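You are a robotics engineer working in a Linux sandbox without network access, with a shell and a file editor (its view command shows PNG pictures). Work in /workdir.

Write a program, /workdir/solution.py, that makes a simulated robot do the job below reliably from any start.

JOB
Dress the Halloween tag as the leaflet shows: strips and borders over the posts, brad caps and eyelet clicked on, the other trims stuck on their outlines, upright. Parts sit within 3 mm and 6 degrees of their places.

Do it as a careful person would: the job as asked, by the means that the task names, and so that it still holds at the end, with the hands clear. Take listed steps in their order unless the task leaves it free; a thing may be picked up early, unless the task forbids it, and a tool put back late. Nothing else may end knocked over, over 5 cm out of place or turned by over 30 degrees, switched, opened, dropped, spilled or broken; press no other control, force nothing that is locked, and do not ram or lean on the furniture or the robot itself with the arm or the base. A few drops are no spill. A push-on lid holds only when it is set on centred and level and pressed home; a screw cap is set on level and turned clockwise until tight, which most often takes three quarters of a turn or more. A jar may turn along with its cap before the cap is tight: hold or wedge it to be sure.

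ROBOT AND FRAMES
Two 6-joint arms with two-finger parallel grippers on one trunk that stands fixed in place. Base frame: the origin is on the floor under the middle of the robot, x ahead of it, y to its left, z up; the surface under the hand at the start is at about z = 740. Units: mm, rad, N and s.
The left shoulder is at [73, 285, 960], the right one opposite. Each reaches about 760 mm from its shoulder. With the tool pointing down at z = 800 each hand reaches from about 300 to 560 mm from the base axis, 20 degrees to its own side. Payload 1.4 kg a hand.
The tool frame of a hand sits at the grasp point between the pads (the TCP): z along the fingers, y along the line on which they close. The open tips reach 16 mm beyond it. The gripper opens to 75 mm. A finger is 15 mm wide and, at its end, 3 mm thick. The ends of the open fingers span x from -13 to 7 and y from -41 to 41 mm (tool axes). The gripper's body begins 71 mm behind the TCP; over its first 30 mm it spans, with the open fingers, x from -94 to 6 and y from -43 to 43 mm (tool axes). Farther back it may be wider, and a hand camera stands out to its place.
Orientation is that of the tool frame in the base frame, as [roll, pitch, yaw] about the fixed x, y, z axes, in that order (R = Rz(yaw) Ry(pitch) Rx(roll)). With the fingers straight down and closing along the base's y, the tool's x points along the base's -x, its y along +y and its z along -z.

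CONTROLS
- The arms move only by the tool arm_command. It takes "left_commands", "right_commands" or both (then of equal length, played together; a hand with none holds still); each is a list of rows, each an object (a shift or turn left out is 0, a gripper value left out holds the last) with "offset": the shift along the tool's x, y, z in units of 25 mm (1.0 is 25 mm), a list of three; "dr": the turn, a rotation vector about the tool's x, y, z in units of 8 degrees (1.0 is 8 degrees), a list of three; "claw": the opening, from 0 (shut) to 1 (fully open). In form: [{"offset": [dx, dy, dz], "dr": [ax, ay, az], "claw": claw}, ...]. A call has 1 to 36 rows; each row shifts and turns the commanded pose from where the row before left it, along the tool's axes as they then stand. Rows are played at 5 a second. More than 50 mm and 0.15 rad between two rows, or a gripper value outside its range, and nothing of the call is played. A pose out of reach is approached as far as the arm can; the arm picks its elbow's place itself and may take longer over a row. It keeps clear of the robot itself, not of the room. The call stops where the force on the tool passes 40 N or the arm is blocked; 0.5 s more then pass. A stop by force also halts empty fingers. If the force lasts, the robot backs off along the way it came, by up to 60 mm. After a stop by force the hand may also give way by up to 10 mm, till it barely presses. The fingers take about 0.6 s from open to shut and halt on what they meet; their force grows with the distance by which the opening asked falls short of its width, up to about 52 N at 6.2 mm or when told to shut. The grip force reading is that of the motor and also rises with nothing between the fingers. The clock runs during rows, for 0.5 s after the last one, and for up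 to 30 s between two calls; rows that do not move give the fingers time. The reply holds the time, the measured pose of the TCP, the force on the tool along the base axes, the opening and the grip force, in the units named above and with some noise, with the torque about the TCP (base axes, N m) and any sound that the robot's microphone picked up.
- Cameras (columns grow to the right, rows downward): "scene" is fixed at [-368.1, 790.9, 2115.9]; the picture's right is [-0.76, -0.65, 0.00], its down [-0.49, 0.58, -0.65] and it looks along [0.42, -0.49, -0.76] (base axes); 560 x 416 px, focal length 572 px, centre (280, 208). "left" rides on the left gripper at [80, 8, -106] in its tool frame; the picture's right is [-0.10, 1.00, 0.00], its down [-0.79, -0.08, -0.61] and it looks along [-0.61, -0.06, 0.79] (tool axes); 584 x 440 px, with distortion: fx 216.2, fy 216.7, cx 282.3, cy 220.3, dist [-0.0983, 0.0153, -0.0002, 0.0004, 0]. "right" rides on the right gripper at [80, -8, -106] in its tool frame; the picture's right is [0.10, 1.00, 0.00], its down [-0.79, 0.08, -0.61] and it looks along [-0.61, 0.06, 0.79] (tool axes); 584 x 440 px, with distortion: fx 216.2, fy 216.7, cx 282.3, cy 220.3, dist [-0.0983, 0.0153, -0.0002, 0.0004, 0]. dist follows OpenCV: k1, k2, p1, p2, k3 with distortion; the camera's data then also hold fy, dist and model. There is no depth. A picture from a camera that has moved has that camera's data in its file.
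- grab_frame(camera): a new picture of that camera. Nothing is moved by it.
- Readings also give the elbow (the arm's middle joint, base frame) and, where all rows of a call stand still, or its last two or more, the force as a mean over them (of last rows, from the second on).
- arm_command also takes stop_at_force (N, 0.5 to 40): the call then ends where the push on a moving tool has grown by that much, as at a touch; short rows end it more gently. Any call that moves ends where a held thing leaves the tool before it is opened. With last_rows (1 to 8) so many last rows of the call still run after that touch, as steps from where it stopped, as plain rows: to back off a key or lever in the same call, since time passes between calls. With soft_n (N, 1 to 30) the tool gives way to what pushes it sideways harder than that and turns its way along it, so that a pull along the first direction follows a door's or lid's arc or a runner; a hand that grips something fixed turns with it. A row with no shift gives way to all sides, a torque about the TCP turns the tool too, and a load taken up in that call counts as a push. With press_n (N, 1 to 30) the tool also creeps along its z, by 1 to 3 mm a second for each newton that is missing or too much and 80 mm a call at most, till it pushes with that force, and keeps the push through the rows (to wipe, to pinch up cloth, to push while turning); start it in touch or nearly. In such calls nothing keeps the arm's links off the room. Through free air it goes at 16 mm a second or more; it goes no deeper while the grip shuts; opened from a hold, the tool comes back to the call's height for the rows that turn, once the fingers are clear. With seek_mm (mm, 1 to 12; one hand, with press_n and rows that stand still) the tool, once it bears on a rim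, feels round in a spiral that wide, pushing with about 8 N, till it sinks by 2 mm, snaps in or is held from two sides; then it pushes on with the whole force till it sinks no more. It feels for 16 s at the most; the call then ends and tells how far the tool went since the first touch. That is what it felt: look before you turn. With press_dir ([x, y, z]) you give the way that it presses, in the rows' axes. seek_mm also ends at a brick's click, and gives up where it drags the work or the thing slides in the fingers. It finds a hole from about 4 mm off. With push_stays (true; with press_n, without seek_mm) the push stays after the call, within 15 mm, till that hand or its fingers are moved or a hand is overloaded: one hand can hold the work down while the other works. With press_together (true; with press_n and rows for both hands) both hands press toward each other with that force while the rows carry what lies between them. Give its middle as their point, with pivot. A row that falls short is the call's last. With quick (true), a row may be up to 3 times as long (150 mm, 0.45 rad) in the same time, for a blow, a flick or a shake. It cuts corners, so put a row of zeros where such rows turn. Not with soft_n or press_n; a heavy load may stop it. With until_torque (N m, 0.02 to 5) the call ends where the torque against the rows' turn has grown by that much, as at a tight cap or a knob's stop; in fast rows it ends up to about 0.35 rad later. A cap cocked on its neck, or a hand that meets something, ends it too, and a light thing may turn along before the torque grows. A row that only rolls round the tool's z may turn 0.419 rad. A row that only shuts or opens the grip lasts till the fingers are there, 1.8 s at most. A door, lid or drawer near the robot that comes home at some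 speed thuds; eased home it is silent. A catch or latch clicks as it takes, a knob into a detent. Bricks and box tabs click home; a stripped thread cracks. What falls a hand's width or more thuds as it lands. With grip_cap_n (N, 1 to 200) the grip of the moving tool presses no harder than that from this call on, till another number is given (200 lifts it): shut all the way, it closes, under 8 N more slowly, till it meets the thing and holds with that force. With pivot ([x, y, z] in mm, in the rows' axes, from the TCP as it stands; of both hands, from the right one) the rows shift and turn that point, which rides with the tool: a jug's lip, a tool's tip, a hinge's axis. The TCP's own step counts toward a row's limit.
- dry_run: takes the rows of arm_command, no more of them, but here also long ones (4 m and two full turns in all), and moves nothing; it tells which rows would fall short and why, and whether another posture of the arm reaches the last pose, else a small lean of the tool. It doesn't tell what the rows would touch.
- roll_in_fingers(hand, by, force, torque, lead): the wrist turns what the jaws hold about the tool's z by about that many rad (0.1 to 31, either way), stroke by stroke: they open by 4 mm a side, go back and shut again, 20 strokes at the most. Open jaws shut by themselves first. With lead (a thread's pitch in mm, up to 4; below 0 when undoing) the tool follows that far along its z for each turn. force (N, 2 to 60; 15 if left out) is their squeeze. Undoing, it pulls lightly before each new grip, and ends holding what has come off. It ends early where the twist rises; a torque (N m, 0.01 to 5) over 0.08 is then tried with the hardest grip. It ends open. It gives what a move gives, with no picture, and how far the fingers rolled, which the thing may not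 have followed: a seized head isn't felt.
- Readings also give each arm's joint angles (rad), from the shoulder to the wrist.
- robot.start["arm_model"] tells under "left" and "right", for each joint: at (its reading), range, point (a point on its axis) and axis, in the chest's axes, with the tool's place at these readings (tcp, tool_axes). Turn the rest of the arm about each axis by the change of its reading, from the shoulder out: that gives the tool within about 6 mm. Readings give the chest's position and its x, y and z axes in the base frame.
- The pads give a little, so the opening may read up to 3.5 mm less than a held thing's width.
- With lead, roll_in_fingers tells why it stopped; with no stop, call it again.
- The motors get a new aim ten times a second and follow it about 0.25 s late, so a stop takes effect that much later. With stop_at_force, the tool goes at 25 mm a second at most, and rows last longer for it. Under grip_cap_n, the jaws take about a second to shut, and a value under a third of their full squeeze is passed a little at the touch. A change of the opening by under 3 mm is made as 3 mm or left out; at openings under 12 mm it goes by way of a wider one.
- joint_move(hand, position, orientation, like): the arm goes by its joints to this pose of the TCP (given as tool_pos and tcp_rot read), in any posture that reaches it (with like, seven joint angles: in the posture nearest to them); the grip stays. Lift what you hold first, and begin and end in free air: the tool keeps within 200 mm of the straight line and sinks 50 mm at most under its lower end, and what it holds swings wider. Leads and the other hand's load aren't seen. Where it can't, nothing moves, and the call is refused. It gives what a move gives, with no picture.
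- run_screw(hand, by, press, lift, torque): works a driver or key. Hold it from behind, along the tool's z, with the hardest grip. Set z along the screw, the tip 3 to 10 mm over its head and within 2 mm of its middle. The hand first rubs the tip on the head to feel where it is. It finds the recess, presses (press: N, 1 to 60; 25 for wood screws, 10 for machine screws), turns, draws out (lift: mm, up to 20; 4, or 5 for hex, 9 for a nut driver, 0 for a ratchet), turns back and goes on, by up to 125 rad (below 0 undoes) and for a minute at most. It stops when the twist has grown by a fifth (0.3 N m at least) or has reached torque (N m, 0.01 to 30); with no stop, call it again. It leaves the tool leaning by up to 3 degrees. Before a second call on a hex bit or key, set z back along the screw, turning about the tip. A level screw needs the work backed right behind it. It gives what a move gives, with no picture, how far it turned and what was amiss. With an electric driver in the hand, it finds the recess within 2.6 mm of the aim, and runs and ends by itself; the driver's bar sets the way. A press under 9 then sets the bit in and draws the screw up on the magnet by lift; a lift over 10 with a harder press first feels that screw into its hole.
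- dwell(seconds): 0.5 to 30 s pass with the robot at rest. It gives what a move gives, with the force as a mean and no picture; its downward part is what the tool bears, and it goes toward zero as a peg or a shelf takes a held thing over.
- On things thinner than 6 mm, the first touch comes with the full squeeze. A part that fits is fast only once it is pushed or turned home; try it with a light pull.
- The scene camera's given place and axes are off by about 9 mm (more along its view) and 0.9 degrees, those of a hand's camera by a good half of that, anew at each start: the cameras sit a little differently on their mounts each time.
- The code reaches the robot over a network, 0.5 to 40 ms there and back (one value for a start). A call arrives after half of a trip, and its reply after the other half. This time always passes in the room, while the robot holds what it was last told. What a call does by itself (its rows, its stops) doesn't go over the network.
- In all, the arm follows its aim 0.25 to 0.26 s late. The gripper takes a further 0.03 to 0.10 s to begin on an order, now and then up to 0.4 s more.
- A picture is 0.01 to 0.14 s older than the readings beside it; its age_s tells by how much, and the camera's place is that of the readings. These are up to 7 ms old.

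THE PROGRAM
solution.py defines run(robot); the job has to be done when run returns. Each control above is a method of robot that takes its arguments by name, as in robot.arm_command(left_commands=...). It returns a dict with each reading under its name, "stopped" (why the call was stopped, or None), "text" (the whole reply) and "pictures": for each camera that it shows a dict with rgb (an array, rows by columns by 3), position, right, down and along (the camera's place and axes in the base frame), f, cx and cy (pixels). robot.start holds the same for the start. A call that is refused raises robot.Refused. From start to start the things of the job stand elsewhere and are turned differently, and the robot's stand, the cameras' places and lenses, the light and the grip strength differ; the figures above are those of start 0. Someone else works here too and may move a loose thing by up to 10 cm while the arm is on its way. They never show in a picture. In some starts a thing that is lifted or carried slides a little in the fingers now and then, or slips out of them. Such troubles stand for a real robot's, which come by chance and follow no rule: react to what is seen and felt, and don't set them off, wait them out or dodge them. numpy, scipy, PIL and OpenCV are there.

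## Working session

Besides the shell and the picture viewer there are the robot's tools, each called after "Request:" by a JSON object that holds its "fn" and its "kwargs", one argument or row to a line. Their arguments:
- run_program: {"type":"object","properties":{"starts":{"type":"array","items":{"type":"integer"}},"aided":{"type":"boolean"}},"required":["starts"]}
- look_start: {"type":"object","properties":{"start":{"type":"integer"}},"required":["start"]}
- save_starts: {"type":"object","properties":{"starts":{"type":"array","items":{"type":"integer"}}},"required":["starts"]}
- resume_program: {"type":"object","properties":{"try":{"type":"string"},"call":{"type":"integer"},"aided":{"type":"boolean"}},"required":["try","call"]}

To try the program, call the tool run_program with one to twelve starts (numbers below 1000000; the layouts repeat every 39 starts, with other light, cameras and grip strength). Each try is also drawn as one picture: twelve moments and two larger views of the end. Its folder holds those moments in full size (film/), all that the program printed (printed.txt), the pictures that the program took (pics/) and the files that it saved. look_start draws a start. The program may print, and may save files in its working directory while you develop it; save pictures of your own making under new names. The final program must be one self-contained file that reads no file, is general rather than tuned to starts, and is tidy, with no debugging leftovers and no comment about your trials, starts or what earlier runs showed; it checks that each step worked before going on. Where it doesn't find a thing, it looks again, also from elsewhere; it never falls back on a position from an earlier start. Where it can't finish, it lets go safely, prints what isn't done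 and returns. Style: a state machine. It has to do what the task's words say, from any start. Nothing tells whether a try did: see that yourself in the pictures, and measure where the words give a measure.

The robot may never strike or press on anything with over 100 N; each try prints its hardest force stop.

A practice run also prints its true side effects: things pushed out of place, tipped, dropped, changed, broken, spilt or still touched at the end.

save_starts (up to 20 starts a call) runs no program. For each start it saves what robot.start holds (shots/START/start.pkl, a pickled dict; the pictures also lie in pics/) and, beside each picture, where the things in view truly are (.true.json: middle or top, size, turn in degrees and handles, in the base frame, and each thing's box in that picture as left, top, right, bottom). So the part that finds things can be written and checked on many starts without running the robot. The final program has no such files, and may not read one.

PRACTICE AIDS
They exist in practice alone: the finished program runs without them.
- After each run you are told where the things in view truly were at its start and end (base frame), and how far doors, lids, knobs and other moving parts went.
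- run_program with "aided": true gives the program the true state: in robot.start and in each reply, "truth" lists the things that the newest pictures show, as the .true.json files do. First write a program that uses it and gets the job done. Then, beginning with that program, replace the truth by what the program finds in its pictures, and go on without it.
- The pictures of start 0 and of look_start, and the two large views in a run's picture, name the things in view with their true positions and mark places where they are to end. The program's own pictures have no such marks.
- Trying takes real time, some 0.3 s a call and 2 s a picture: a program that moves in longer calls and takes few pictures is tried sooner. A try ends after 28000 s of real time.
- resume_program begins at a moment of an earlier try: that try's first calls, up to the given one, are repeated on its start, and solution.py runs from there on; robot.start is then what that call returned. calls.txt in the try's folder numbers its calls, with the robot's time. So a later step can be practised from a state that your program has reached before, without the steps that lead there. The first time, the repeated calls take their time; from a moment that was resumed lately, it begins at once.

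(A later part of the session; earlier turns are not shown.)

Request:
{"fn": "run_program", "kwargs": {
  "starts": [0,39,78,117,432,433,438,441,445,449,454],
  "aided": true
}}

```text
start 0: the program ran to its end; ended at 126 s after 90 calls; force stops 0; side effects: none; picture: runs/041_start0/film.png
truly, at the start (base frame, mm): glitter strip middle [390.0, 90.0, 757.0], turned -90.0 degrees; glitter strip middle [390.0, -120.0, 757.0], turned -90.0 degrees; pumpkin border middle [490.0, 215.0, 757.0], turned -90.0 degrees; bone border middle [425.0, 215.0, 757.0], turned -90.0 degrees; cat picture middle [350.0, 215.0, 759.0], turned -90.0 degrees; poison label middle [485.0, -205.0, 760.0], turned -90.0 degrees; venom label middle [485.0, -285.0, 760.0], turned -90.0 degrees; paper rosette middle [383.0, -196.0, 755.0], turned -39.0 degrees; paper rosette middle [352.0, -312.0, 755.0], turned -60.0 degrees; paper rosette middle [395.0, -284.0, 755.0], turned -72.0 degrees; chipboard bat middle [266.0, 215.0, 760.0], turned -90.0 degrees; brad cap middle [284.0, -222.0, 754.0], turned 178.0 degrees; brad cap middle [287.0, -164.0, 754.0], turned 36.0 degrees; brad cap middle [333.0, -174.0, 754.0], turned 35.0 degrees; brad cap middle [313.0, -414.0, 746.0], turned 134.0 degrees; tufted eyelet middle [256.0, -314.0, 757.0], turned -168.0 degrees
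truly, at the end (base frame, mm): glitter strip middle [390.0, 90.0, 757.0], turned -90.0 degrees; glitter strip middle [390.0, -120.0, 757.0], turned -90.0 degrees; pumpkin border middle [490.0, 215.0, 757.0], turned -90.0 degrees; bone border middle [425.0, 215.0, 757.0], turned -90.0 degrees; cat picture middle [423.0, -14.0, 755.0], turned -90.0 degrees; poison label middle [485.0, -205.0, 760.0], turned -90.0 degrees; venom label middle [485.0, -285.0, 760.0], turned -90.0 degrees; paper rosette middle [383.0, -196.0, 755.0], turned -39.0 degrees; paper rosette middle [352.0, -312.0, 755.0], turned -60.0 degrees; paper rosette middle [395.0, -284.0, 755.0], turned -72.0 degrees; chipboard bat middle [266.0, 215.0, 760.0], turned -90.0 degrees; brad cap middle [284.0, -222.0, 754.0], turned 178.0 degrees; brad cap middle [287.0, -164.0, 754.0], turned 36.0 degrees; brad cap middle [333.0, -174.0, 754.0], turned 35.0 degrees; brad cap middle [313.0, -414.0, 746.0], turned 134.0 degrees; tufted eyelet middle [256.0, -312.0, 757.0], turned 110.0 degrees
cat F15 s5 w0 laid (array([0., 1., 2.]), -90.0)
shoved 0/-2 2/-2 5/-2 8/-2 11/-1 (array([0., 1., 2.]), -90.0)
calls 90 sim 126 real 204 cpu 7 tries [1]

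start 39: the program ran to its end; ended at 159 s after 101 calls; force stops 0; side effects: none; picture: runs/041_start39/film.png
truly, at the start (base frame, mm): glitter strip middle [390.0, 90.0, 757.0], turned -90.0 degrees; glitter strip middle [390.0, -120.0, 757.0], turned -90.0 degrees; pumpkin border middle [490.0, 215.0, 757.0], turned -90.0 degrees; bone border middle [425.0, 215.0, 757.0], turned -90.0 degrees; cat picture middle [350.0, 215.0, 759.0], turned -90.0 degrees; poison label middle [485.0, -205.0, 760.0], turned -90.0 degrees; venom label middle [485.0, -285.0, 760.0], turned -90.0 degrees; paper rosette middle [383.0, -196.0, 755.0], turned -39.0 degrees; paper rosette middle [352.0, -312.0, 755.0], turned -60.0 degrees; paper rosette middle [395.0, -284.0, 755.0], turned -73.0 degrees; chipboard bat middle [266.0, 215.0, 760.0], turned -90.0 degrees; brad cap middle [284.0, -222.0, 754.0], turned 178.0 degrees; brad cap middle [287.0, -164.0, 754.0], turned 36.0 degrees; brad cap middle [333.0, -174.0, 754.0], turned 35.0 degrees; brad cap middle [313.0, -414.0, 746.0], turned 134.0 degrees; tufted eyelet middle [256.0, -314.0, 757.0], turned -168.0 degrees
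truly, at the end (base frame, mm): glitter strip middle [390.0, 90.0, 757.0], turned -90.0 degrees; glitter strip middle [390.0, -120.0, 757.0], turned -90.0 degrees; pumpkin border middle [490.0, 215.0, 757.0], turned -90.0 degrees; bone border middle [425.0, 215.0, 757.0], turned -90.0 degrees; cat picture middle [350.0, 215.0, 759.0], turned -90.0 degrees; poison label middle [385.0, 6.0, 756.0], turned -74.0 degrees; venom label middle [485.0, -285.0, 760.0], turned -90.0 degrees; paper rosette middle [383.0, -196.0, 755.0], turned -39.0 degrees; paper rosette middle [352.0, -312.0, 755.0], turned -60.0 degrees; paper rosette middle [395.0, -284.0, 755.0], turned -73.0 degrees; chipboard bat middle [266.0, 215.0, 760.0], turned -90.0 degrees; brad cap middle [284.0, -222.0, 754.0], turned 178.0 degrees; brad cap middle [287.0, -164.0, 754.0], turned 36.0 degrees; brad cap middle [333.0, -174.0, 754.0], turned 35.0 degrees; brad cap middle [313.0, -414.0, 746.0], turned 134.0 degrees; tufted eyelet middle [256.0, -312.0, 757.0], turned 110.0 degrees
poison F28 s6 w30 laid (array([-1. ,  0.5,  3. ]), -90.0)
shoved -1/-1 2/-1 5/-2 5/-2 6/-3 (array([15. ,  0.5,  3. ]), -74.0)
calls 101 sim 159 real 245 cpu 8 tries [1]

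start 78: the program ran to its end; ended at 116 s after 90 calls; force stops 0; side effects: none; picture: runs/041_start78/film.png
truly, at the start (base frame, mm): glitter strip middle [390.0, 90.0, 757.0], turned -90.0 degrees; glitter strip middle [390.0, -120.0, 757.0], turned -90.0 degrees; pumpkin border middle [490.0, 215.0, 757.0], turned -90.0 degrees; bone border middle [425.0, 215.0, 757.0], turned -90.0 degrees; cat picture middle [350.0, 215.0, 759.0], turned -90.0 degrees; poison label middle [485.0, -205.0, 760.0], turned -90.0 degrees; venom label middle [485.0, -285.0, 760.0], turned -90.0 degrees; paper rosette middle [383.0, -196.0, 755.0], turned -39.0 degrees; paper rosette middle [352.0, -312.0, 755.0], turned -60.0 degrees; paper rosette middle [395.0, -284.0, 755.0], turned -73.0 degrees; chipboard bat middle [266.0, 215.0, 760.0], turned -90.0 degrees; brad cap middle [284.0, -222.0, 754.0], turned 178.0 degrees; brad cap middle [287.0, -164.0, 754.0], turned 36.0 degrees; brad cap middle [333.0, -174.0, 754.0], turned 35.0 degrees; brad cap middle [313.0, -414.0, 746.0], turned 134.0 degrees; tufted eyelet middle [256.0, -314.0, 757.0], turned -168.0 degrees
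truly, at the end (base frame, mm): glitter strip middle [390.0, 90.0, 757.0], turned -90.0 degrees; glitter strip middle [390.0, -120.0, 757.0], turned -90.0 degrees; pumpkin border middle [490.0, 215.0, 757.0], turned -90.0 degrees; bone border middle [425.0, 215.0, 757.0], turned -90.0 degrees; cat picture middle [350.0, 215.0, 759.0], turned -90.0 degrees; venom label middle [485.0, -285.0, 760.0], turned -90.0 degrees; paper rosette middle [362.0, -11.0, 760.0], turned -8.0 degrees; paper rosette middle [352.0, -312.0, 755.0], turned -60.0 degrees; paper rosette middle [395.0, -284.0, 755.0], turned -73.0 degrees; brad cap middle [284.0, -222.0, 754.0], turned 178.0 degrees; brad cap middle [287.0, -164.0, 754.0], turned 36.0 degrees; brad cap middle [333.0, -174.0, 754.0], turned 35.0 degrees; brad cap middle [313.0, -414.0, 746.0], turned 134.0 degrees; tufted eyelet middle [257.0, -316.0, 757.0], turned -85.0 degrees; tag project board middle [375.0, -15.0, 748.0], turned -90.0 degrees; jumbo tag middle [390.0, -14.0, 756.0], turned -90.0 degrees
orange F15 s5 w0 laid (array([0., 0., 7.]), -9.0)
shoved -1/-2 2/-1 6/-1 8/-2 11/-2 (array([ 31., -24.,   7.]), -8.0)
calls 90 sim 116 real 201 cpu 7 tries [1]

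start 117: the program ran to its end; ended at 122 s after 93 calls; force stops 0; side effects: none; picture: runs/041_start117/film.png
truly, at the start (base frame, mm): glitter strip middle [390.0, 90.0, 757.0], turned -90.0 degrees; glitter strip middle [390.0, -120.0, 757.0], turned -90.0 degrees; pumpkin border middle [490.0, 215.0, 757.0], turned -90.0 degrees; bone border middle [425.0, 215.0, 757.0], turned -90.0 degrees; cat picture middle [350.0, 215.0, 759.0], turned -90.0 degrees; poison label middle [485.0, -205.0, 760.0], turned -90.0 degrees; venom label middle [485.0, -285.0, 760.0], turned -90.0 degrees; paper rosette middle [383.0, -196.0, 755.0], turned -39.0 degrees; paper rosette middle [352.0, -312.0, 755.0], turned -60.0 degrees; paper rosette middle [395.0, -284.0, 755.0], turned -73.0 degrees; chipboard bat middle [266.0, 215.0, 760.0], turned -90.0 degrees; brad cap middle [284.0, -222.0, 754.0], turned 178.0 degrees; brad cap middle [287.0, -164.0, 754.0], turned 36.0 degrees; brad cap middle [333.0, -174.0, 754.0], turned 35.0 degrees; brad cap middle [313.0, -414.0, 746.0], turned 134.0 degrees; tufted eyelet middle [256.0, -314.0, 757.0], turned -168.0 degrees
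truly, at the end (base frame, mm): glitter strip middle [390.0, 90.0, 757.0], turned -90.0 degrees; glitter strip middle [390.0, -120.0, 757.0], turned -90.0 degrees; pumpkin border middle [490.0, 215.0, 757.0], turned -90.0 degrees; bone border middle [425.0, 215.0, 757.0], turned -90.0 degrees; cat picture middle [350.0, 215.0, 759.0], turned -90.0 degrees; poison label middle [485.0, -205.0, 760.0], turned -90.0 degrees; venom label middle [389.0, -41.0, 756.0], turned -84.0 degrees; paper rosette middle [383.0, -196.0, 755.0], turned -39.0 degrees; paper rosette middle [352.0, -312.0, 755.0], turned -60.0 degrees; paper rosette middle [395.0, -284.0, 755.0], turned -72.0 degrees; chipboard bat middle [266.0, 215.0, 760.0], turned -90.0 degrees; brad cap middle [284.0, -222.0, 754.0], turned 178.0 degrees; brad cap middle [287.0, -164.0, 754.0], turned 36.0 degrees; brad cap middle [333.0, -174.0, 754.0], turned 35.0 degrees; brad cap middle [313.0, -414.0, 746.0], turned 134.0 degrees; tufted eyelet middle [257.0, -316.0, 757.0], turned -85.0 degrees
venom F6 s8 w0 laid (array([ 1. , -0.5,  4. ]), -90.0)
shoved -0/-2 3/-2 6/-2 7/-1 10/-1 (array([19. , -5.5,  3. ]), -84.0)
calls 93 sim 122 real 217 cpu 8 tries [1]

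start 432: the program ran to its end; ended at 639 s after 461 calls; force stops 0; side effects: tg bones is still touched; picture: runs/041_start432/film.png
truly, at the start (base frame, mm): glitter strip middle [540.0, 240.0, 757.0], turned -90.0 degrees; glitter strip middle [540.0, 30.0, 757.0], turned -90.0 degrees; pumpkin border middle [640.0, 365.0, 757.0], turned -90.0 degrees; bone border middle [575.0, 365.0, 757.0], turned -90.0 degrees; cat picture middle [500.0, 365.0, 759.0], turned -90.0 degrees; poison label middle [635.0, -55.0, 760.0], turned -90.0 degrees; venom label middle [635.0, -135.0, 760.0], turned -90.0 degrees; paper rosette middle [520.0, -65.0, 755.0], turned -158.0 degrees; paper rosette middle [579.0, -96.0, 757.0], turned 47.0 degrees; paper rosette middle [517.0, -144.0, 755.0], turned 57.0 degrees; chipboard bat middle [416.0, 365.0, 760.0], turned -90.0 degrees; brad cap middle [501.0, -259.0, 746.0], turned 69.0 degrees; brad cap middle [372.0, -86.0, 754.0], turned -112.0 degrees; brad cap middle [420.0, -292.0, 746.0], turned -156.0 degrees; brad cap middle [345.0, -172.0, 746.0], turned -175.0 degrees; tufted eyelet middle [370.0, 32.0, 757.0], turned -3.0 degrees
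truly, at the end (base frame, mm): glitter strip middle [528.0, 185.0, 754.0], turned -90.0 degrees; glitter strip middle [528.0, 85.0, 754.0], turned -90.0 degrees; pumpkin border middle [441.0, 134.0, 757.0], turned -90.0 degrees; bone border middle [617.0, 135.0, 757.0], turned -90.0 degrees; cat picture middle [574.0, 137.0, 755.0], turned -90.0 degrees; poison label middle [635.0, -55.0, 760.0], turned -90.0 degrees; venom label middle [635.0, -135.0, 760.0], turned -90.0 degrees; paper rosette middle [520.0, -65.0, 755.0], turned -158.0 degrees; paper rosette middle [579.0, -96.0, 757.0], turned 47.0 degrees; paper rosette middle [517.0, -144.0, 755.0], turned 57.0 degrees; chipboard bat middle [416.0, 365.0, 760.0], turned -90.0 degrees; brad cap middle [616.0, 85.0, 765.0], turned 77.0 degrees; brad cap middle [616.0, 185.0, 765.0], turned -67.0 degrees; brad cap middle [440.0, 85.0, 765.0], turned -113.0 degrees; brad cap middle [440.0, 185.0, 765.0], turned -1.0 degrees; tufted eyelet middle [370.0, 30.0, 757.0], turned -85.0 degrees
TIMEOUT
Setback in grip: the fingers have not closed on the pumpkin border
Setback in grip: the fingers have not closed on the brad cap
The brad cap is not where it was.
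Setback in click: stopped in row 11 (right hand): the arm was blocked (hand on something outside); the commanded pose is now the measured one
calls 461 sim 639 real 1509 cpu 30 tries [1, 1, 1, 3, 1, 4, 1, 1, 1]

start 433: the program ran to its end; ended at 755 s after 455 calls; force stops 0; side effects: tg bones is still touched; tg brad0 is still touched; picture: runs/041_start433/film.png
truly, at the start (base frame, mm): glitter strip middle [540.0, 90.0, 757.0], turned -90.0 degrees; glitter strip middle [540.0, -120.0, 757.0], turned -90.0 degrees; pumpkin border middle [640.0, 215.0, 757.0], turned -90.0 degrees; bone border middle [575.0, 215.0, 757.0], turned -90.0 degrees; cat picture middle [500.0, 215.0, 759.0], turned -90.0 degrees; poison label middle [635.0, -205.0, 760.0], turned -90.0 degrees; venom label middle [635.0, -285.0, 760.0], turned -90.0 degrees; paper rosette middle [522.0, -201.0, 755.0], turned 178.0 degrees; paper rosette middle [560.0, -245.0, 763.0], turned -90.0 degrees; paper rosette middle [560.0, -305.0, 763.0], turned -90.0 degrees; chipboard bat middle [416.0, 215.0, 760.0], turned -90.0 degrees; brad cap middle [449.0, -195.0, 754.0], turned 131.0 degrees; brad cap middle [450.0, -247.0, 754.0], turned -12.0 degrees; brad cap middle [366.0, -322.0, 754.0], turned 57.0 degrees; brad cap middle [435.0, -370.0, 746.0], turned -82.0 degrees; tufted eyelet middle [409.0, -411.0, 749.0], turned 147.0 degrees
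truly, at the end (base frame, mm): glitter strip middle [528.0, 35.0, 755.0], turned -90.0 degrees; glitter strip middle [528.0, -65.0, 755.0], turned -90.0 degrees; pumpkin border middle [441.0, -15.0, 758.0], turned -90.0 degrees; bone border middle [616.0, -15.0, 758.0], turned -90.0 degrees; cat picture middle [500.0, 215.0, 759.0], turned -90.0 degrees; poison label middle [635.0, -205.0, 760.0], turned -90.0 degrees; venom label middle [635.0, -285.0, 760.0], turned -90.0 degrees; paper rosette middle [522.0, -201.0, 755.0], turned 178.0 degrees; paper rosette middle [560.0, -245.0, 763.0], turned -90.0 degrees; paper rosette middle [560.0, -305.0, 763.0], turned -90.0 degrees; chipboard bat middle [416.0, 215.0, 760.0], turned -90.0 degrees; brad cap middle [616.0, 36.0, 766.0], turned 165.0 degrees; brad cap middle [450.0, -247.0, 754.0], turned -12.0 degrees; brad cap middle [366.0, -322.0, 754.0], turned 57.0 degrees; brad cap middle [435.0, -370.0, 746.0], turned -82.0 degrees; tufted eyelet middle [409.0, -411.0, 749.0], turned 147.0 degrees
TIMEOUT
Setback in carry: the bone border sits badly in the fingers
Setback in seat: the bone border does not go over its posts
The brad cap is not where it was. x7
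calls 455 sim 755 real 1514 cpu 131 tries [1, 1, 3, 2, 8, 0, 0, 0, 0]

start 438: the program ran to its end; ended at 590 s after 434 calls; force stops 0; side effects: none; picture: runs/041_start438/film.png
truly, at the start (base frame, mm): glitter strip middle [540.0, 90.0, 757.0], turned -90.0 degrees; glitter strip middle [540.0, -120.0, 757.0], turned -90.0 degrees; pumpkin border middle [640.0, 215.0, 757.0], turned -90.0 degrees; bone border middle [575.0, 215.0, 757.0], turned -90.0 degrees; cat picture middle [500.0, 215.0, 759.0], turned -90.0 degrees; poison label middle [635.0, -205.0, 760.0], turned -90.0 degrees; venom label middle [635.0, -285.0, 760.0], turned -90.0 degrees; paper rosette middle [513.0, -145.0, 755.0], turned 108.0 degrees; paper rosette middle [503.0, -274.0, 755.0], turned -174.0 degrees; paper rosette middle [560.0, -305.0, 763.0], turned -90.0 degrees; chipboard bat middle [416.0, 215.0, 760.0], turned -90.0 degrees; brad cap middle [428.0, -155.0, 754.0], turned -143.0 degrees; brad cap middle [330.0, 96.0, 746.0], turned 16.0 degrees; brad cap middle [337.0, -209.0, 746.0], turned 75.0 degrees; brad cap middle [365.0, -391.0, 746.0], turned 88.0 degrees; tufted eyelet middle [376.0, -18.0, 757.0], turned -90.0 degrees
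truly, at the end (base frame, mm): glitter strip middle [528.0, 35.0, 754.0], turned -90.0 degrees; glitter strip middle [528.0, -65.0, 754.0], turned -90.0 degrees; pumpkin border middle [551.0, 216.0, 749.0], turned -90.0 degrees; bone border middle [616.0, -15.0, 757.0], turned -90.0 degrees; cat picture middle [500.0, 215.0, 759.0], turned -90.0 degrees; poison label middle [635.0, -205.0, 760.0], turned -90.0 degrees; venom label middle [635.0, -285.0, 760.0], turned -90.0 degrees; paper rosette middle [513.0, -145.0, 755.0], turned 108.0 degrees; paper rosette middle [503.0, -274.0, 755.0], turned -174.0 degrees; paper rosette middle [560.0, -305.0, 763.0], turned -90.0 degrees; chipboard bat middle [416.0, 215.0, 760.0], turned -90.0 degrees; brad cap middle [616.0, 34.0, 765.0], turned -133.0 degrees; brad cap middle [440.0, 35.0, 765.0], turned -60.0 degrees; brad cap middle [616.0, -66.0, 765.0], turned 93.0 degrees; brad cap middle [440.0, -65.0, 765.0], turned 135.0 degrees; tufted eyelet middle [374.0, -18.0, 757.0], turned -173.0 degrees
Setback in grip: the fingers have not closed on the pumpkin border
The pumpkin border is not where it was.
No pumpkin border is in reach; looking again.
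DEV skip pumpkin border
No cat picture is in reach; looking again. x2
DEV skip cat picture
The tag is dressed.
calls 434 sim 590 real 1112 cpu 59 tries [1, 1, 1, 1, 1, 1, 1]

start 441: the program ran to its end; ended at 543 s after 406 calls; force stops 0; side effects: none; picture: runs/041_start441/film.png
truly, at the start (base frame, mm): glitter strip middle [540.0, 190.0, 757.0], turned -90.0 degrees; glitter strip middle [540.0, -20.0, 757.0], turned -90.0 degrees; pumpkin border middle [640.0, 315.0, 757.0], turned -90.0 degrees; bone border middle [575.0, 315.0, 757.0], turned -90.0 degrees; cat picture middle [500.0, 315.0, 759.0], turned -90.0 degrees; poison label middle [635.0, -105.0, 760.0], turned -90.0 degrees; venom label middle [635.0, -185.0, 760.0], turned -90.0 degrees; paper rosette middle [579.0, -106.0, 755.0], turned 155.0 degrees; paper rosette middle [504.0, -161.0, 755.0], turned 9.0 degrees; paper rosette middle [525.0, -200.0, 755.0], turned -172.0 degrees; chipboard bat middle [416.0, 315.0, 760.0], turned -90.0 degrees; brad cap middle [336.0, -38.0, 746.0], turned -139.0 degrees; brad cap middle [759.0, -153.0, 746.0], turned -62.0 degrees; brad cap middle [328.0, -183.0, 746.0], turned -28.0 degrees; brad cap middle [514.0, -242.0, 754.0], turned 23.0 degrees; tufted eyelet middle [331.0, -123.0, 749.0], turned 154.0 degrees
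truly, at the end (base frame, mm): glitter strip middle [527.0, 136.0, 754.0], turned -90.0 degrees; glitter strip middle [527.0, 36.0, 754.0], turned -90.0 degrees; pumpkin border middle [440.0, 86.0, 757.0], turned -90.0 degrees; bone border middle [616.0, 86.0, 757.0], turned -90.0 degrees; cat picture middle [572.0, 86.0, 755.0], turned -90.0 degrees; poison label middle [635.0, -105.0, 760.0], turned -90.0 degrees; venom label middle [635.0, -185.0, 760.0], turned -90.0 degrees; paper rosette middle [579.0, -106.0, 755.0], turned 155.0 degrees; paper rosette middle [504.0, -161.0, 755.0], turned 9.0 degrees; paper rosette middle [525.0, -200.0, 755.0], turned -172.0 degrees; chipboard bat middle [416.0, 315.0, 760.0], turned -90.0 degrees; brad cap middle [615.0, 136.0, 765.0], turned -111.0 degrees; brad cap middle [759.0, -153.0, 746.0], turned -62.0 degrees; brad cap middle [616.0, 36.0, 765.0], turned 2.0 degrees; brad cap middle [440.0, 36.0, 765.0], turned -37.0 degrees; tufted eyelet middle [331.0, -123.0, 749.0], turned 154.0 degrees
No brad cap is in reach; looking again. x2
DEV skip brad cap
cat F25 s4 w0 laid (array([-1.,  0.,  2.]), -90.0)
shoved 5/-3 8/-2 11/-2 14/-2 17/-2 (array([-1.,  1.,  2.]), -90.0)
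calls 406 sim 543 real 1081 cpu 41 tries [1, 1, 1, 3, 1, 1, 2, 1]

start 445: the program ran to its end; ended at 696 s after 517 calls; force stops 0; side effects: tg brad0 is still touched; picture: runs/041_start445/film.png
truly, at the start (base frame, mm): glitter strip middle [540.0, 40.0, 757.0], turned -90.0 degrees; glitter strip middle [540.0, -170.0, 757.0], turned -90.0 degrees; pumpkin border middle [640.0, 165.0, 757.0], turned -90.0 degrees; bone border middle [575.0, 165.0, 757.0], turned -90.0 degrees; cat picture middle [500.0, 165.0, 759.0], turned -90.0 degrees; poison label middle [635.0, -255.0, 760.0], turned -90.0 degrees; venom label middle [635.0, -335.0, 760.0], turned -90.0 degrees; paper rosette middle [560.0, -235.0, 763.0], turned -90.0 degrees; paper rosette middle [560.0, -295.0, 763.0], turned -90.0 degrees; paper rosette middle [541.0, -346.0, 757.0], turned -19.0 degrees; chipboard bat middle [416.0, 165.0, 760.0], turned -90.0 degrees; brad cap middle [340.0, 8.0, 746.0], turned 33.0 degrees; brad cap middle [336.0, -139.0, 746.0], turned -76.0 degrees; brad cap middle [498.0, -259.0, 754.0], turned 100.0 degrees; brad cap middle [664.0, -202.0, 754.0], turned -128.0 degrees; tufted eyelet middle [434.0, -203.0, 757.0], turned 106.0 degrees
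truly, at the end (base frame, mm): glitter strip middle [527.0, -15.0, 754.0], turned -90.0 degrees; glitter strip middle [528.0, -115.0, 754.0], turned -90.0 degrees; pumpkin border middle [440.0, -65.0, 757.0], turned -90.0 degrees; bone border middle [627.0, -67.0, 757.0], turned -90.0 degrees; cat picture middle [500.0, 165.0, 759.0], turned -90.0 degrees; poison label middle [635.0, -255.0, 760.0], turned -90.0 degrees; paper rosette middle [560.0, -235.0, 763.0], turned -90.0 degrees; paper rosette middle [560.0, -295.0, 763.0], turned -90.0 degrees; paper rosette middle [540.0, -346.0, 757.0], turned -19.0 degrees; chipboard bat middle [416.0, 165.0, 760.0], turned -90.0 degrees; brad cap middle [440.0, -15.0, 766.0], turned -19.0 degrees; brad cap middle [336.0, -139.0, 746.0], turned -76.0 degrees; brad cap middle [616.0, -115.0, 765.0], turned 119.0 degrees; brad cap middle [616.0, -15.0, 765.0], turned -116.0 degrees; tufted eyelet middle [436.0, -203.0, 757.0], turned 23.0 degrees; tag project board middle [525.0, -65.0, 748.0], turned -90.0 degrees
TIMEOUT
Setback in seat: the bone border does not go over its posts
calls 517 sim 696 real 1507 cpu 93 tries [1, 1, 2, 1, 1, 1, 3, 0, 0]

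start 449: the program ran to its end; ended at 539 s after 403 calls; force stops 0; side effects: none; picture: runs/041_start449/film.png
truly, at the start (base frame, mm): glitter strip middle [540.0, 240.0, 757.0], turned -90.0 degrees; glitter strip middle [540.0, 30.0, 757.0], turned -90.0 degrees; pumpkin border middle [640.0, 365.0, 757.0], turned -90.0 degrees; bone border middle [575.0, 365.0, 757.0], turned -90.0 degrees; cat picture middle [500.0, 365.0, 759.0], turned -90.0 degrees; poison label middle [635.0, -55.0, 760.0], turned -90.0 degrees; venom label middle [635.0, -135.0, 760.0], turned -90.0 degrees; paper rosette middle [517.0, -78.0, 755.0], turned -81.0 degrees; paper rosette middle [503.0, -158.0, 755.0], turned 146.0 degrees; paper rosette middle [559.0, -112.0, 758.0], turned -180.0 degrees; chipboard bat middle [416.0, 365.0, 760.0], turned -90.0 degrees; brad cap middle [376.0, 244.0, 754.0], turned -51.0 degrees; brad cap middle [438.0, -180.0, 754.0], turned -74.0 degrees; brad cap middle [372.0, -81.0, 754.0], turned -84.0 degrees; brad cap middle [459.0, -106.0, 754.0], turned 171.0 degrees; tufted eyelet middle [357.0, 11.0, 755.0], turned 155.0 degrees
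truly, at the end (base frame, mm): glitter strip middle [527.0, 186.0, 754.0], turned -90.0 degrees; glitter strip middle [527.0, 86.0, 754.0], turned -90.0 degrees; pumpkin border middle [440.0, 135.0, 757.0], turned -90.0 degrees; bone border middle [616.0, 136.0, 757.0], turned -90.0 degrees; cat picture middle [572.0, 136.0, 755.0], turned -90.0 degrees; poison label middle [635.0, -55.0, 760.0], turned -90.0 degrees; venom label middle [635.0, -135.0, 760.0], turned -90.0 degrees; paper rosette middle [517.0, -78.0, 755.0], turned -81.0 degrees; paper rosette middle [503.0, -158.0, 755.0], turned 146.0 degrees; paper rosette middle [559.0, -112.0, 758.0], turned -180.0 degrees; chipboard bat middle [415.0, 365.0, 760.0], turned -90.0 degrees; brad cap middle [615.0, 186.0, 765.0], turned -51.0 degrees; brad cap middle [439.0, 85.0, 765.0], turned -43.0 degrees; brad cap middle [439.0, 185.0, 765.0], turned -37.0 degrees; brad cap middle [615.0, 86.0, 765.0], turned 150.0 degrees; tufted eyelet middle [356.0, 9.0, 755.0], turned 173.0 degrees
Setback in carry: the brad cap sits badly in the fingers
Setback in lay: stopped in row 5 (left hand): the held thing left the tool; the commanded pose is now the measured one
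cat F25 s4 w0 laid (array([0., 0., 2.]), -90.0)
shoved 5/-2 8/-2 11/-2 13/-1 17/-2 (array([-1.,  1.,  2.]), -90.0)
calls 403 sim 538 real 1303 cpu 27 tries [1, 1, 1, 1, 2, 1, 1, 1, 2]

start 454: the program ran to its end; ended at 743 s after 553 calls; force stops 1, the hardest at 40 N; side effects: none; picture: runs/041_start454/film.png
truly, at the start (base frame, mm): glitter strip middle [540.0, 90.0, 757.0], turned -90.0 degrees; glitter strip middle [540.0, -120.0, 757.0], turned -90.0 degrees; pumpkin border middle [640.0, 215.0, 757.0], turned -90.0 degrees; bone border middle [575.0, 215.0, 757.0], turned -90.0 degrees; cat picture middle [500.0, 215.0, 759.0], turned -90.0 degrees; poison label middle [635.0, -205.0, 760.0], turned -90.0 degrees; venom label middle [635.0, -285.0, 760.0], turned -90.0 degrees; paper rosette middle [514.0, -211.0, 755.0], turned -34.0 degrees; paper rosette middle [560.0, -245.0, 763.0], turned -90.0 degrees; paper rosette middle [520.0, -305.0, 755.0], turned 18.0 degrees; chipboard bat middle [416.0, 215.0, 760.0], turned -90.0 degrees; brad cap middle [402.0, -142.0, 754.0], turned 22.0 degrees; brad cap middle [336.0, -71.0, 746.0], turned -145.0 degrees; brad cap middle [666.0, -122.0, 754.0], turned 14.0 degrees; brad cap middle [673.0, -304.0, 754.0], turned -129.0 degrees; tufted eyelet middle [437.0, -277.0, 757.0], turned 58.0 degrees
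truly, at the end (base frame, mm): glitter strip middle [528.0, 35.0, 754.0], turned -90.0 degrees; glitter strip middle [528.0, -65.0, 754.0], turned -90.0 degrees; pumpkin border middle [441.0, -15.0, 757.0], turned -90.0 degrees; bone border middle [617.0, -15.0, 757.0], turned -90.0 degrees; cat picture middle [573.0, -13.0, 755.0], turned -90.0 degrees; poison label middle [635.0, -205.0, 760.0], turned -90.0 degrees; venom label middle [635.0, -285.0, 760.0], turned -90.0 degrees; paper rosette middle [514.0, -211.0, 755.0], turned -34.0 degrees; paper rosette middle [560.0, -245.0, 763.0], turned -90.0 degrees; paper rosette middle [520.0, -305.0, 755.0], turned 18.0 degrees; chipboard bat middle [416.0, 215.0, 760.0], turned -90.0 degrees; brad cap middle [616.0, 35.0, 765.0], turned 38.0 degrees; brad cap middle [617.0, -65.0, 765.0], turned -162.0 degrees; brad cap middle [664.0, -122.0, 754.0], turned 9.0 degrees; tufted eyelet middle [439.0, -278.0, 757.0], turned -24.0 degrees; jumbo tag middle [540.0, -15.0, 756.0], turned -90.0 degrees
TIMEOUT
The brad cap is not where it was. x18
Setback in grip: the fingers have not closed on the brad cap x6
DEV skip brad cap x2
No brad cap is in reach; looking again.
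calls 553 sim 743 real 1546 cpu 57 tries [1, 1, 1, 3, 6, 7, 1]
```

```bash
cd /workdir; cat tmp/g1_all.txt | grep -E "FAIL" | sed -E 's/^([0-9]+) .*(FAIL:[a-z ]+).*/\1 \2/'; awk '/APPROACH bone/{p=1} /APPROACH pump/{p=0} p' runs/041_start445/trace.txt | cut -c1-175 | grep -vE "steer" | awk 'NR<22 || NR>75' | grep -vE "look #" | head -90
```

```text
12 FAIL:brad cap 
23 FAIL:brad cap 
[112 t134 r266 c21] APPROACH bone border left at [ 33.6 262.6  14.3] -90/48/7 gap 34 cost 12.8 to POSTS [76.  0.  3.]
     confirm True bone border [ 35.1 233.2   2.9] lean 0 yaw -0 TRUE-est [-0.1 -3.2 -0.4] yaw -90 tilt 0
[115 t154 r302 c33] GRIP 
     fit bone border 0.73/0.65/156 moved [ 0.4  2.6 -0.8] -> [ 35.5 235.8   2. ] lean 0.2 yaw 0.0
     fit bone border 0.45/0.24/75 moved [ 0.7  1.4 -0.5] -> [ 36.2 237.1   2.4] lean 0.3 yaw -0.7
     fit bone border 0.56/0.57/80 moved [ 0.  -0.5  0.2] -> [ 35.1 236.2  21.6] lean 0.7 yaw 0.6
     fit bone border 0.56/0.56/79 moved [ 0.  -0.9  0.1] -> [ 35.1 235.8  21.5] lean 0.9 yaw 0.5
     hold True [-15.1   0.   32.9] anchors [ 34.6 286.2  21.6  35.6 186.2  21.5] gap 19.4 TRUE-est [-0.1 -6.2  0.9] yaw -90 tilt 2
[128 t181 r337 c33] CARRY 
     fit bone border 0.60/0.54/87 moved [-0.2  0.1 -0.2] -> [74.8  2.2 28.6] lean 6.2 yaw -0.4
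     fit bone border 0.63/0.61/96 moved [-0.1 -3.8 -0.6] -> [74.9 -1.7 28.2] lean 6.1 yaw -0.5
     hold True [-14.9  -0.2  32.9] anchors [ 75.1  52.2  28.8  74.5 -47.8  28.4] gap 19.4 TRUE-est [ 0.3 -5.2 -0.1] yaw -90 tilt 7
[131 t186 r347 c34] SEAT goal [76. -0.  7.] -91/48/12 open 27
     fit bone border 0.51/0.35/75 moved [-0.2  0.  -0.3] -> [75.3  1.6 11.8] lean 6.1 yaw -0.7
     fit bone border 0.54/0.48/82 moved [ 0.1 -2.7 -0.5] -> [75.7 -1.  11.6] lean 6.5 yaw -1.2
     fit bone border 0.50/0.44/66 moved [ 0.5 -0.1  0.6] -> [81.5  3.6 14.2] lean 6.7 yaw -0.9
     fit bone border 0.50/0.51/53 moved [ 0.6 -1.   2.6] -> [81.6  2.7 16.2] lean 7.5 yaw -1.0
     hold True [-19.8   0.2  35.4] anchors [ 82.4  53.6  13.8  80.7 -46.4  14.7] gap 19.4 TRUE-est [-8.3  4.4 -2.7] yaw -90 tilt 0
     fit bone border 0.47/0.43/58 moved [-0.1 -0.   0.3] -> [76.9  1.4 11.3] lean 5.9 yaw -0.3
     fit bone border 0.58/0.45/59 moved [-0.2 -1.5  2. ] -> [76.7 -0.1 13. ] lean 5.4 yaw -0.2
     hold True [-20.    0.2  35.2] anchors [ 77.2  51.4  11.2  76.6 -48.6  11.4] gap 19.4 TRUE-est [0.2 1.5 0.2] yaw -89 tilt 0
     fit bone border 0.54/0.50/66 moved [-0.4 -0.1  0.5] -> [76.4  1.8 11.4] lean 5.6 yaw -0.5
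     fit bone border 0.57/0.53/70 moved [-0.3 -1.3  0.5] -> [76.4  0.5 11.4] lean 4.3 yaw -0.5
     hold True [-20.5  -0.   34.9] anchors [ 76.8  51.8  11.2  75.9 -48.2  11.7] gap 19.4 TRUE-est [0.8 1.2 0.1] yaw -89 tilt 1
     fit bone border 0.53/0.46/66 moved [-0.1 -0.   0.2] -> [76.   3.3 11.6] lean 5.0 yaw -0.4
     fit bone border 0.53/0.51/56 moved [-0.3  0.3  2.1] -> [75.8  3.7 13.4] lean 5.5 yaw -1.2
     hold True [-20.7  -0.1  34.7] anchors [ 76.4  53.3  11.4  75.7 -46.7  11.8] gap 19.4 TRUE-est [ 0.1 -0.3 -0.1] yaw -89 tilt 0
     fit bone border 0.47/0.48/58 moved [-0. -0.  0.] -> [78.1  4.8 12.3] lean 6.7 yaw 0.0
     fit bone border 0.58/0.41/57 moved [ 0.8 -1.   2. ] -> [79.   3.8 14.3] lean 6.5 yaw 1.7
     hold True [-20.7  -0.1  34.7] anchors [ 78.2  54.8  12.2  78.1 -45.2  12.5] gap 19.4 TRUE-est [ 1.   0.1 -0.8] yaw -89 tilt 2
     fit bone border 0.50/0.47/61 moved [ 0.1 -0.   0.1] -> [77.9  4.6 11.7] lean 6.2 yaw -0.1
     fit bone border 0.50/0.49/62 moved [ 0.2 -1.1  0. ] -> [78.   3.5 11.6] lean 5.5 yaw -0.2
     hold True [-20.8   0.   34.7] anchors [ 78.   54.6  11.7  77.8 -45.4  11.8] gap 19.4 TRUE-est [ 0.2 -0.6 -0.2] yaw -89 tilt 2
     fit bone border 0.52/0.45/64 moved [-0.  -0.  -0.1] -> [78.4  6.2 11.9] lean 5.6 yaw -0.3
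     fit bone border 0.54/0.52/66 moved [ 0.2 -0.1 -0.1] -> [78.6  6.1 11.9] lean 3.7 yaw -0.2
     hold True [-20.7   0.   34.7] anchors [ 78.7  56.2  11.7  78.1 -43.8  12. ] gap 19.4 TRUE-est [-0.3 -2.2 -0.4] yaw -89 tilt 2
     fit bone border 0.50/0.46/60 moved [ 0.1  0.  -0. ] -> [76.2 -1.2 11.8] lean 5.5 yaw 0.1
     fit bone border 0.52/0.50/62 moved [ 0.3 -1.9 -0.1] -> [76.3 -3.1 11.7] lean 3.9 yaw 0.1
     hold True [-20.7   0.1  34.8] anchors [ 76.1  48.8  11.8  76.2 -51.2  11.7] gap 19.4 TRUE-est [-0.  -0.8 -0.3] yaw -89 tilt 2
     fit bone border 0.51/0.44/63 moved [-0.1 -0.  -0.2] -> [76.8 -2.3 11.6] lean 5.7 yaw -0.6
     fit bone border 0.55/0.51/69 moved [-0.5 -3.4 -0.4] -> [76.5 -5.6 11.4] lean 4.0 yaw -1.2
     hold True [-20.6  -0.   34.9] anchors [ 77.3  47.7  11.4  76.3 -52.3  11.8] gap 19.4 TRUE-est [ 0.3 -0.7 -0.1] yaw -89 tilt 2
     fit bone border 0.50/0.44/62 moved [-0.  -0.1  0. ] -> [77.  -1.6 11.6] lean 5.1 yaw -0.9
     fit bone border 0.56/0.43/70 moved [-0.4 -2.1 -0.1] -> [76.6 -3.6 11.5] lean 4.7 yaw -1.4
     hold True [-20.7  -0.1  34.9] anchors [ 77.8  48.4  11.4  76.1 -51.6  11.9] gap 19.4 TRUE-est [ 0.2 -0.4 -0.1] yaw -89 tilt 2
     fit bone border 0.55/0.53/71 moved [-0.  -0.1  0.1] -> [76.3  4.5 12.1] lean 5.9 yaw 0.0
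     fit bone border 0.57/0.55/68 moved [ 0.2 -0.7  0. ] -> [76.5  3.8 12. ] lean 3.8 yaw 0.6
     hold True [-20.8  -0.1  34.9] anchors [ 76.3  54.5  11.8  76.3 -45.5  12.4] gap 19.4 TRUE-est [-0.1 -1.5 -0.6] yaw -89 tilt 3
     fit bone border 0.53/0.48/61 moved [-0.5  0.1 -0. ] -> [77.2  4.6 11.8] lean 5.8 yaw 1.4
     fit bone border 0.58/0.56/65 moved [-0.6  2.6 -0.1] -> [77.1  7.2 11.8] lean 4.2 yaw 1.7
     hold True [-20.8  -0.6  34.7] anchors [ 75.9  54.6  12.2  78.5 -45.4  11.5] gap 19.4 TRUE-est [-0.  -0.6 -0.3] yaw -89 tilt 3
     fit bone border 0.55/0.51/63 moved [-0.1  0.1 -0. ] -> [77.2  4.7 11.8] lean 6.2 yaw 1.2
     fit bone border 0.50/0.48/61 moved [-0.  -0.7 -0.3] -> [77.2  4.  11.5] lean 5.9 yaw -0.7
     hold True [-20.8  -0.6  34.7] anchors [ 76.1  54.7  12.2  78.2 -45.3  11.5] gap 19.4 TRUE-est [ 0.  -0.7 -0.3] yaw -89 tilt 3
!! Setback in seat: the bone border does not go over its posts
[274 t321 r776 c40] RECOVER 
     fit bone border 0.56/0.54/63 moved [-0.   0.4 -0.3] -> [75.3  6.1 25.3] lean 3.5 yaw 1.2
     fit bone border 0.59/0.48/64 moved [0.2 0.3 0.9] -> [75.6  6.  26.4] lean 6.1 yaw 0.3
     hold True [-20.4  -0.7  34.6] anchors [ 74.2  56.   25.6  76.4 -43.9  25. ] gap 19.4 TRUE-est [ 0.8 -1.   0.2] yaw -89 tilt 3
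[276 t323 r789 c47] CARRY 
     fit bone border 0.48/0.48/53 moved [-0.3 -0.1  1.6] -> [ 36.4 232.2  31.6] lean 0.6 yaw -1.9
     fit bone border 0.63/0.48/67 moved [-0.3 -0.9  2.2] -> [ 36.5 231.3  32.2] lean 2.9 yaw -1.0
     hold True [-21.6  -0.8  33.6] anchors [ 38.1 282.1  31.6  34.8 182.2  31.5] gap 19.0 TRUE-est [-0.5 -2.1  1.9] yaw -90 tilt 7
[279 t335 r816 c48] LAY goal [ 35.  230.    5.6] -88/50/11 open 27
[281 t339 r825 c48] RELEASE 
[285 t343 r835 c48] CHOOSE 
[285 t343 r849 c62] APPROACH bone border left at [ 32.6 257.7  19. ] 90/-26/-10 gap 34 cost 14.6 to POSTS [76.  0.  3.]
     confirm True bone border [ 37.6 228.7   2.8] lean 1 yaw 0 TRUE-est [-1.6  2.3 -0.3] yaw -90 tilt 0
[289 t368 r894 c75] GRIP 
     fit bone border 0.91/0.90/219 moved [ 0.3  2.4 -0.1] -> [ 37.8 231.1   2.7] lean 0.6 yaw 0.4
     fit bone border 0.93/0.92/224 moved [ 0.1 -0.3  0.4] -> [ 38.  230.9   3.1] lean 0.7 yaw 0.3
     fit bone border 0.83/0.82/184 moved [-0.1 -0.7  0.8] -> [ 40.1 229.6  26.7] lean 2.1 yaw -0.1
     hold True [19.6 -0.1 24.3] anchors [ 40.2 279.6  25.2  40.1 179.7  28.1] gap 19.0 TRUE-est [-2.2  0.3 -0.2] yaw -90 tilt 9
[304 t397 r932 c75] CARRY 
     fit bone border 0.67/0.62/149 moved [-0.1  0.1  0.1] -> [75.4  3.6 24.2] lean 4.9 yaw -0.0
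     fit bone border 0.68/0.63/152 moved [-0.1  0.1  0.1] -> [75.3  3.6 24.2] lean 3.5 yaw 0.0
     hold True [19.6 -0.  24.1] anchors [ 75.4  53.6  24.9  75.4 -46.4  23.5] gap 19.0 TRUE-est [-0.2  0.4  0.3] yaw -90 tilt 3
[307 t402 r944 c75] SEAT goal [76.   0.   6.8] 90/-25/-18 open 27
     fit bone border 0.64/0.62/142 moved [ 0.  -0.1  0.2] -> [77.2 -1.7 16.5] lean 5.6 yaw -0.2
     fit bone border 0.67/0.63/149 moved [-0.1 -0.   0.4] -> [77.  -1.7 16.8] lean 4.0 yaw -0.3
     hold True [19.7 -0.1 24. ] anchors [ 77.3  48.3  16.7  77.1 -51.7  16.4] gap 19.0 TRUE-est [-0.1  0.7 -0. ] yaw -90 tilt 2
     fit bone border 0.67/0.67/148 moved [-0.1 -0.   0.2] -> [76.5  0.1  7. ] lean 5.4 yaw -0.1
     fit bone border 0.68/0.67/150 moved [-0.2  0.   0.3] -> [76.4  0.1  7.1] lean 4.1 yaw -0.1
     hold True [19.8 -0.1 23.8] anchors [ 76.6  50.1   6.3  76.4 -49.9   7.6] gap 19.0 TRUE-est [0.6 0.8 0.5] yaw -90 tilt 2
[323 t417 r980 c76] RELEASE 
[326 t421 r991 c76] CHECK 
     fit bone border 0.51/0.42/113 moved [1.5 0.1 1.6] -> [77.5  0.1  4.6] lean 2.7 yaw -1.7
     fault bone border 0.33 TRUE-est [ 4.5 -2.1  3.9] yaw -90 tilt 38
[329 t429 r1001 c76] CHOOSE 
```

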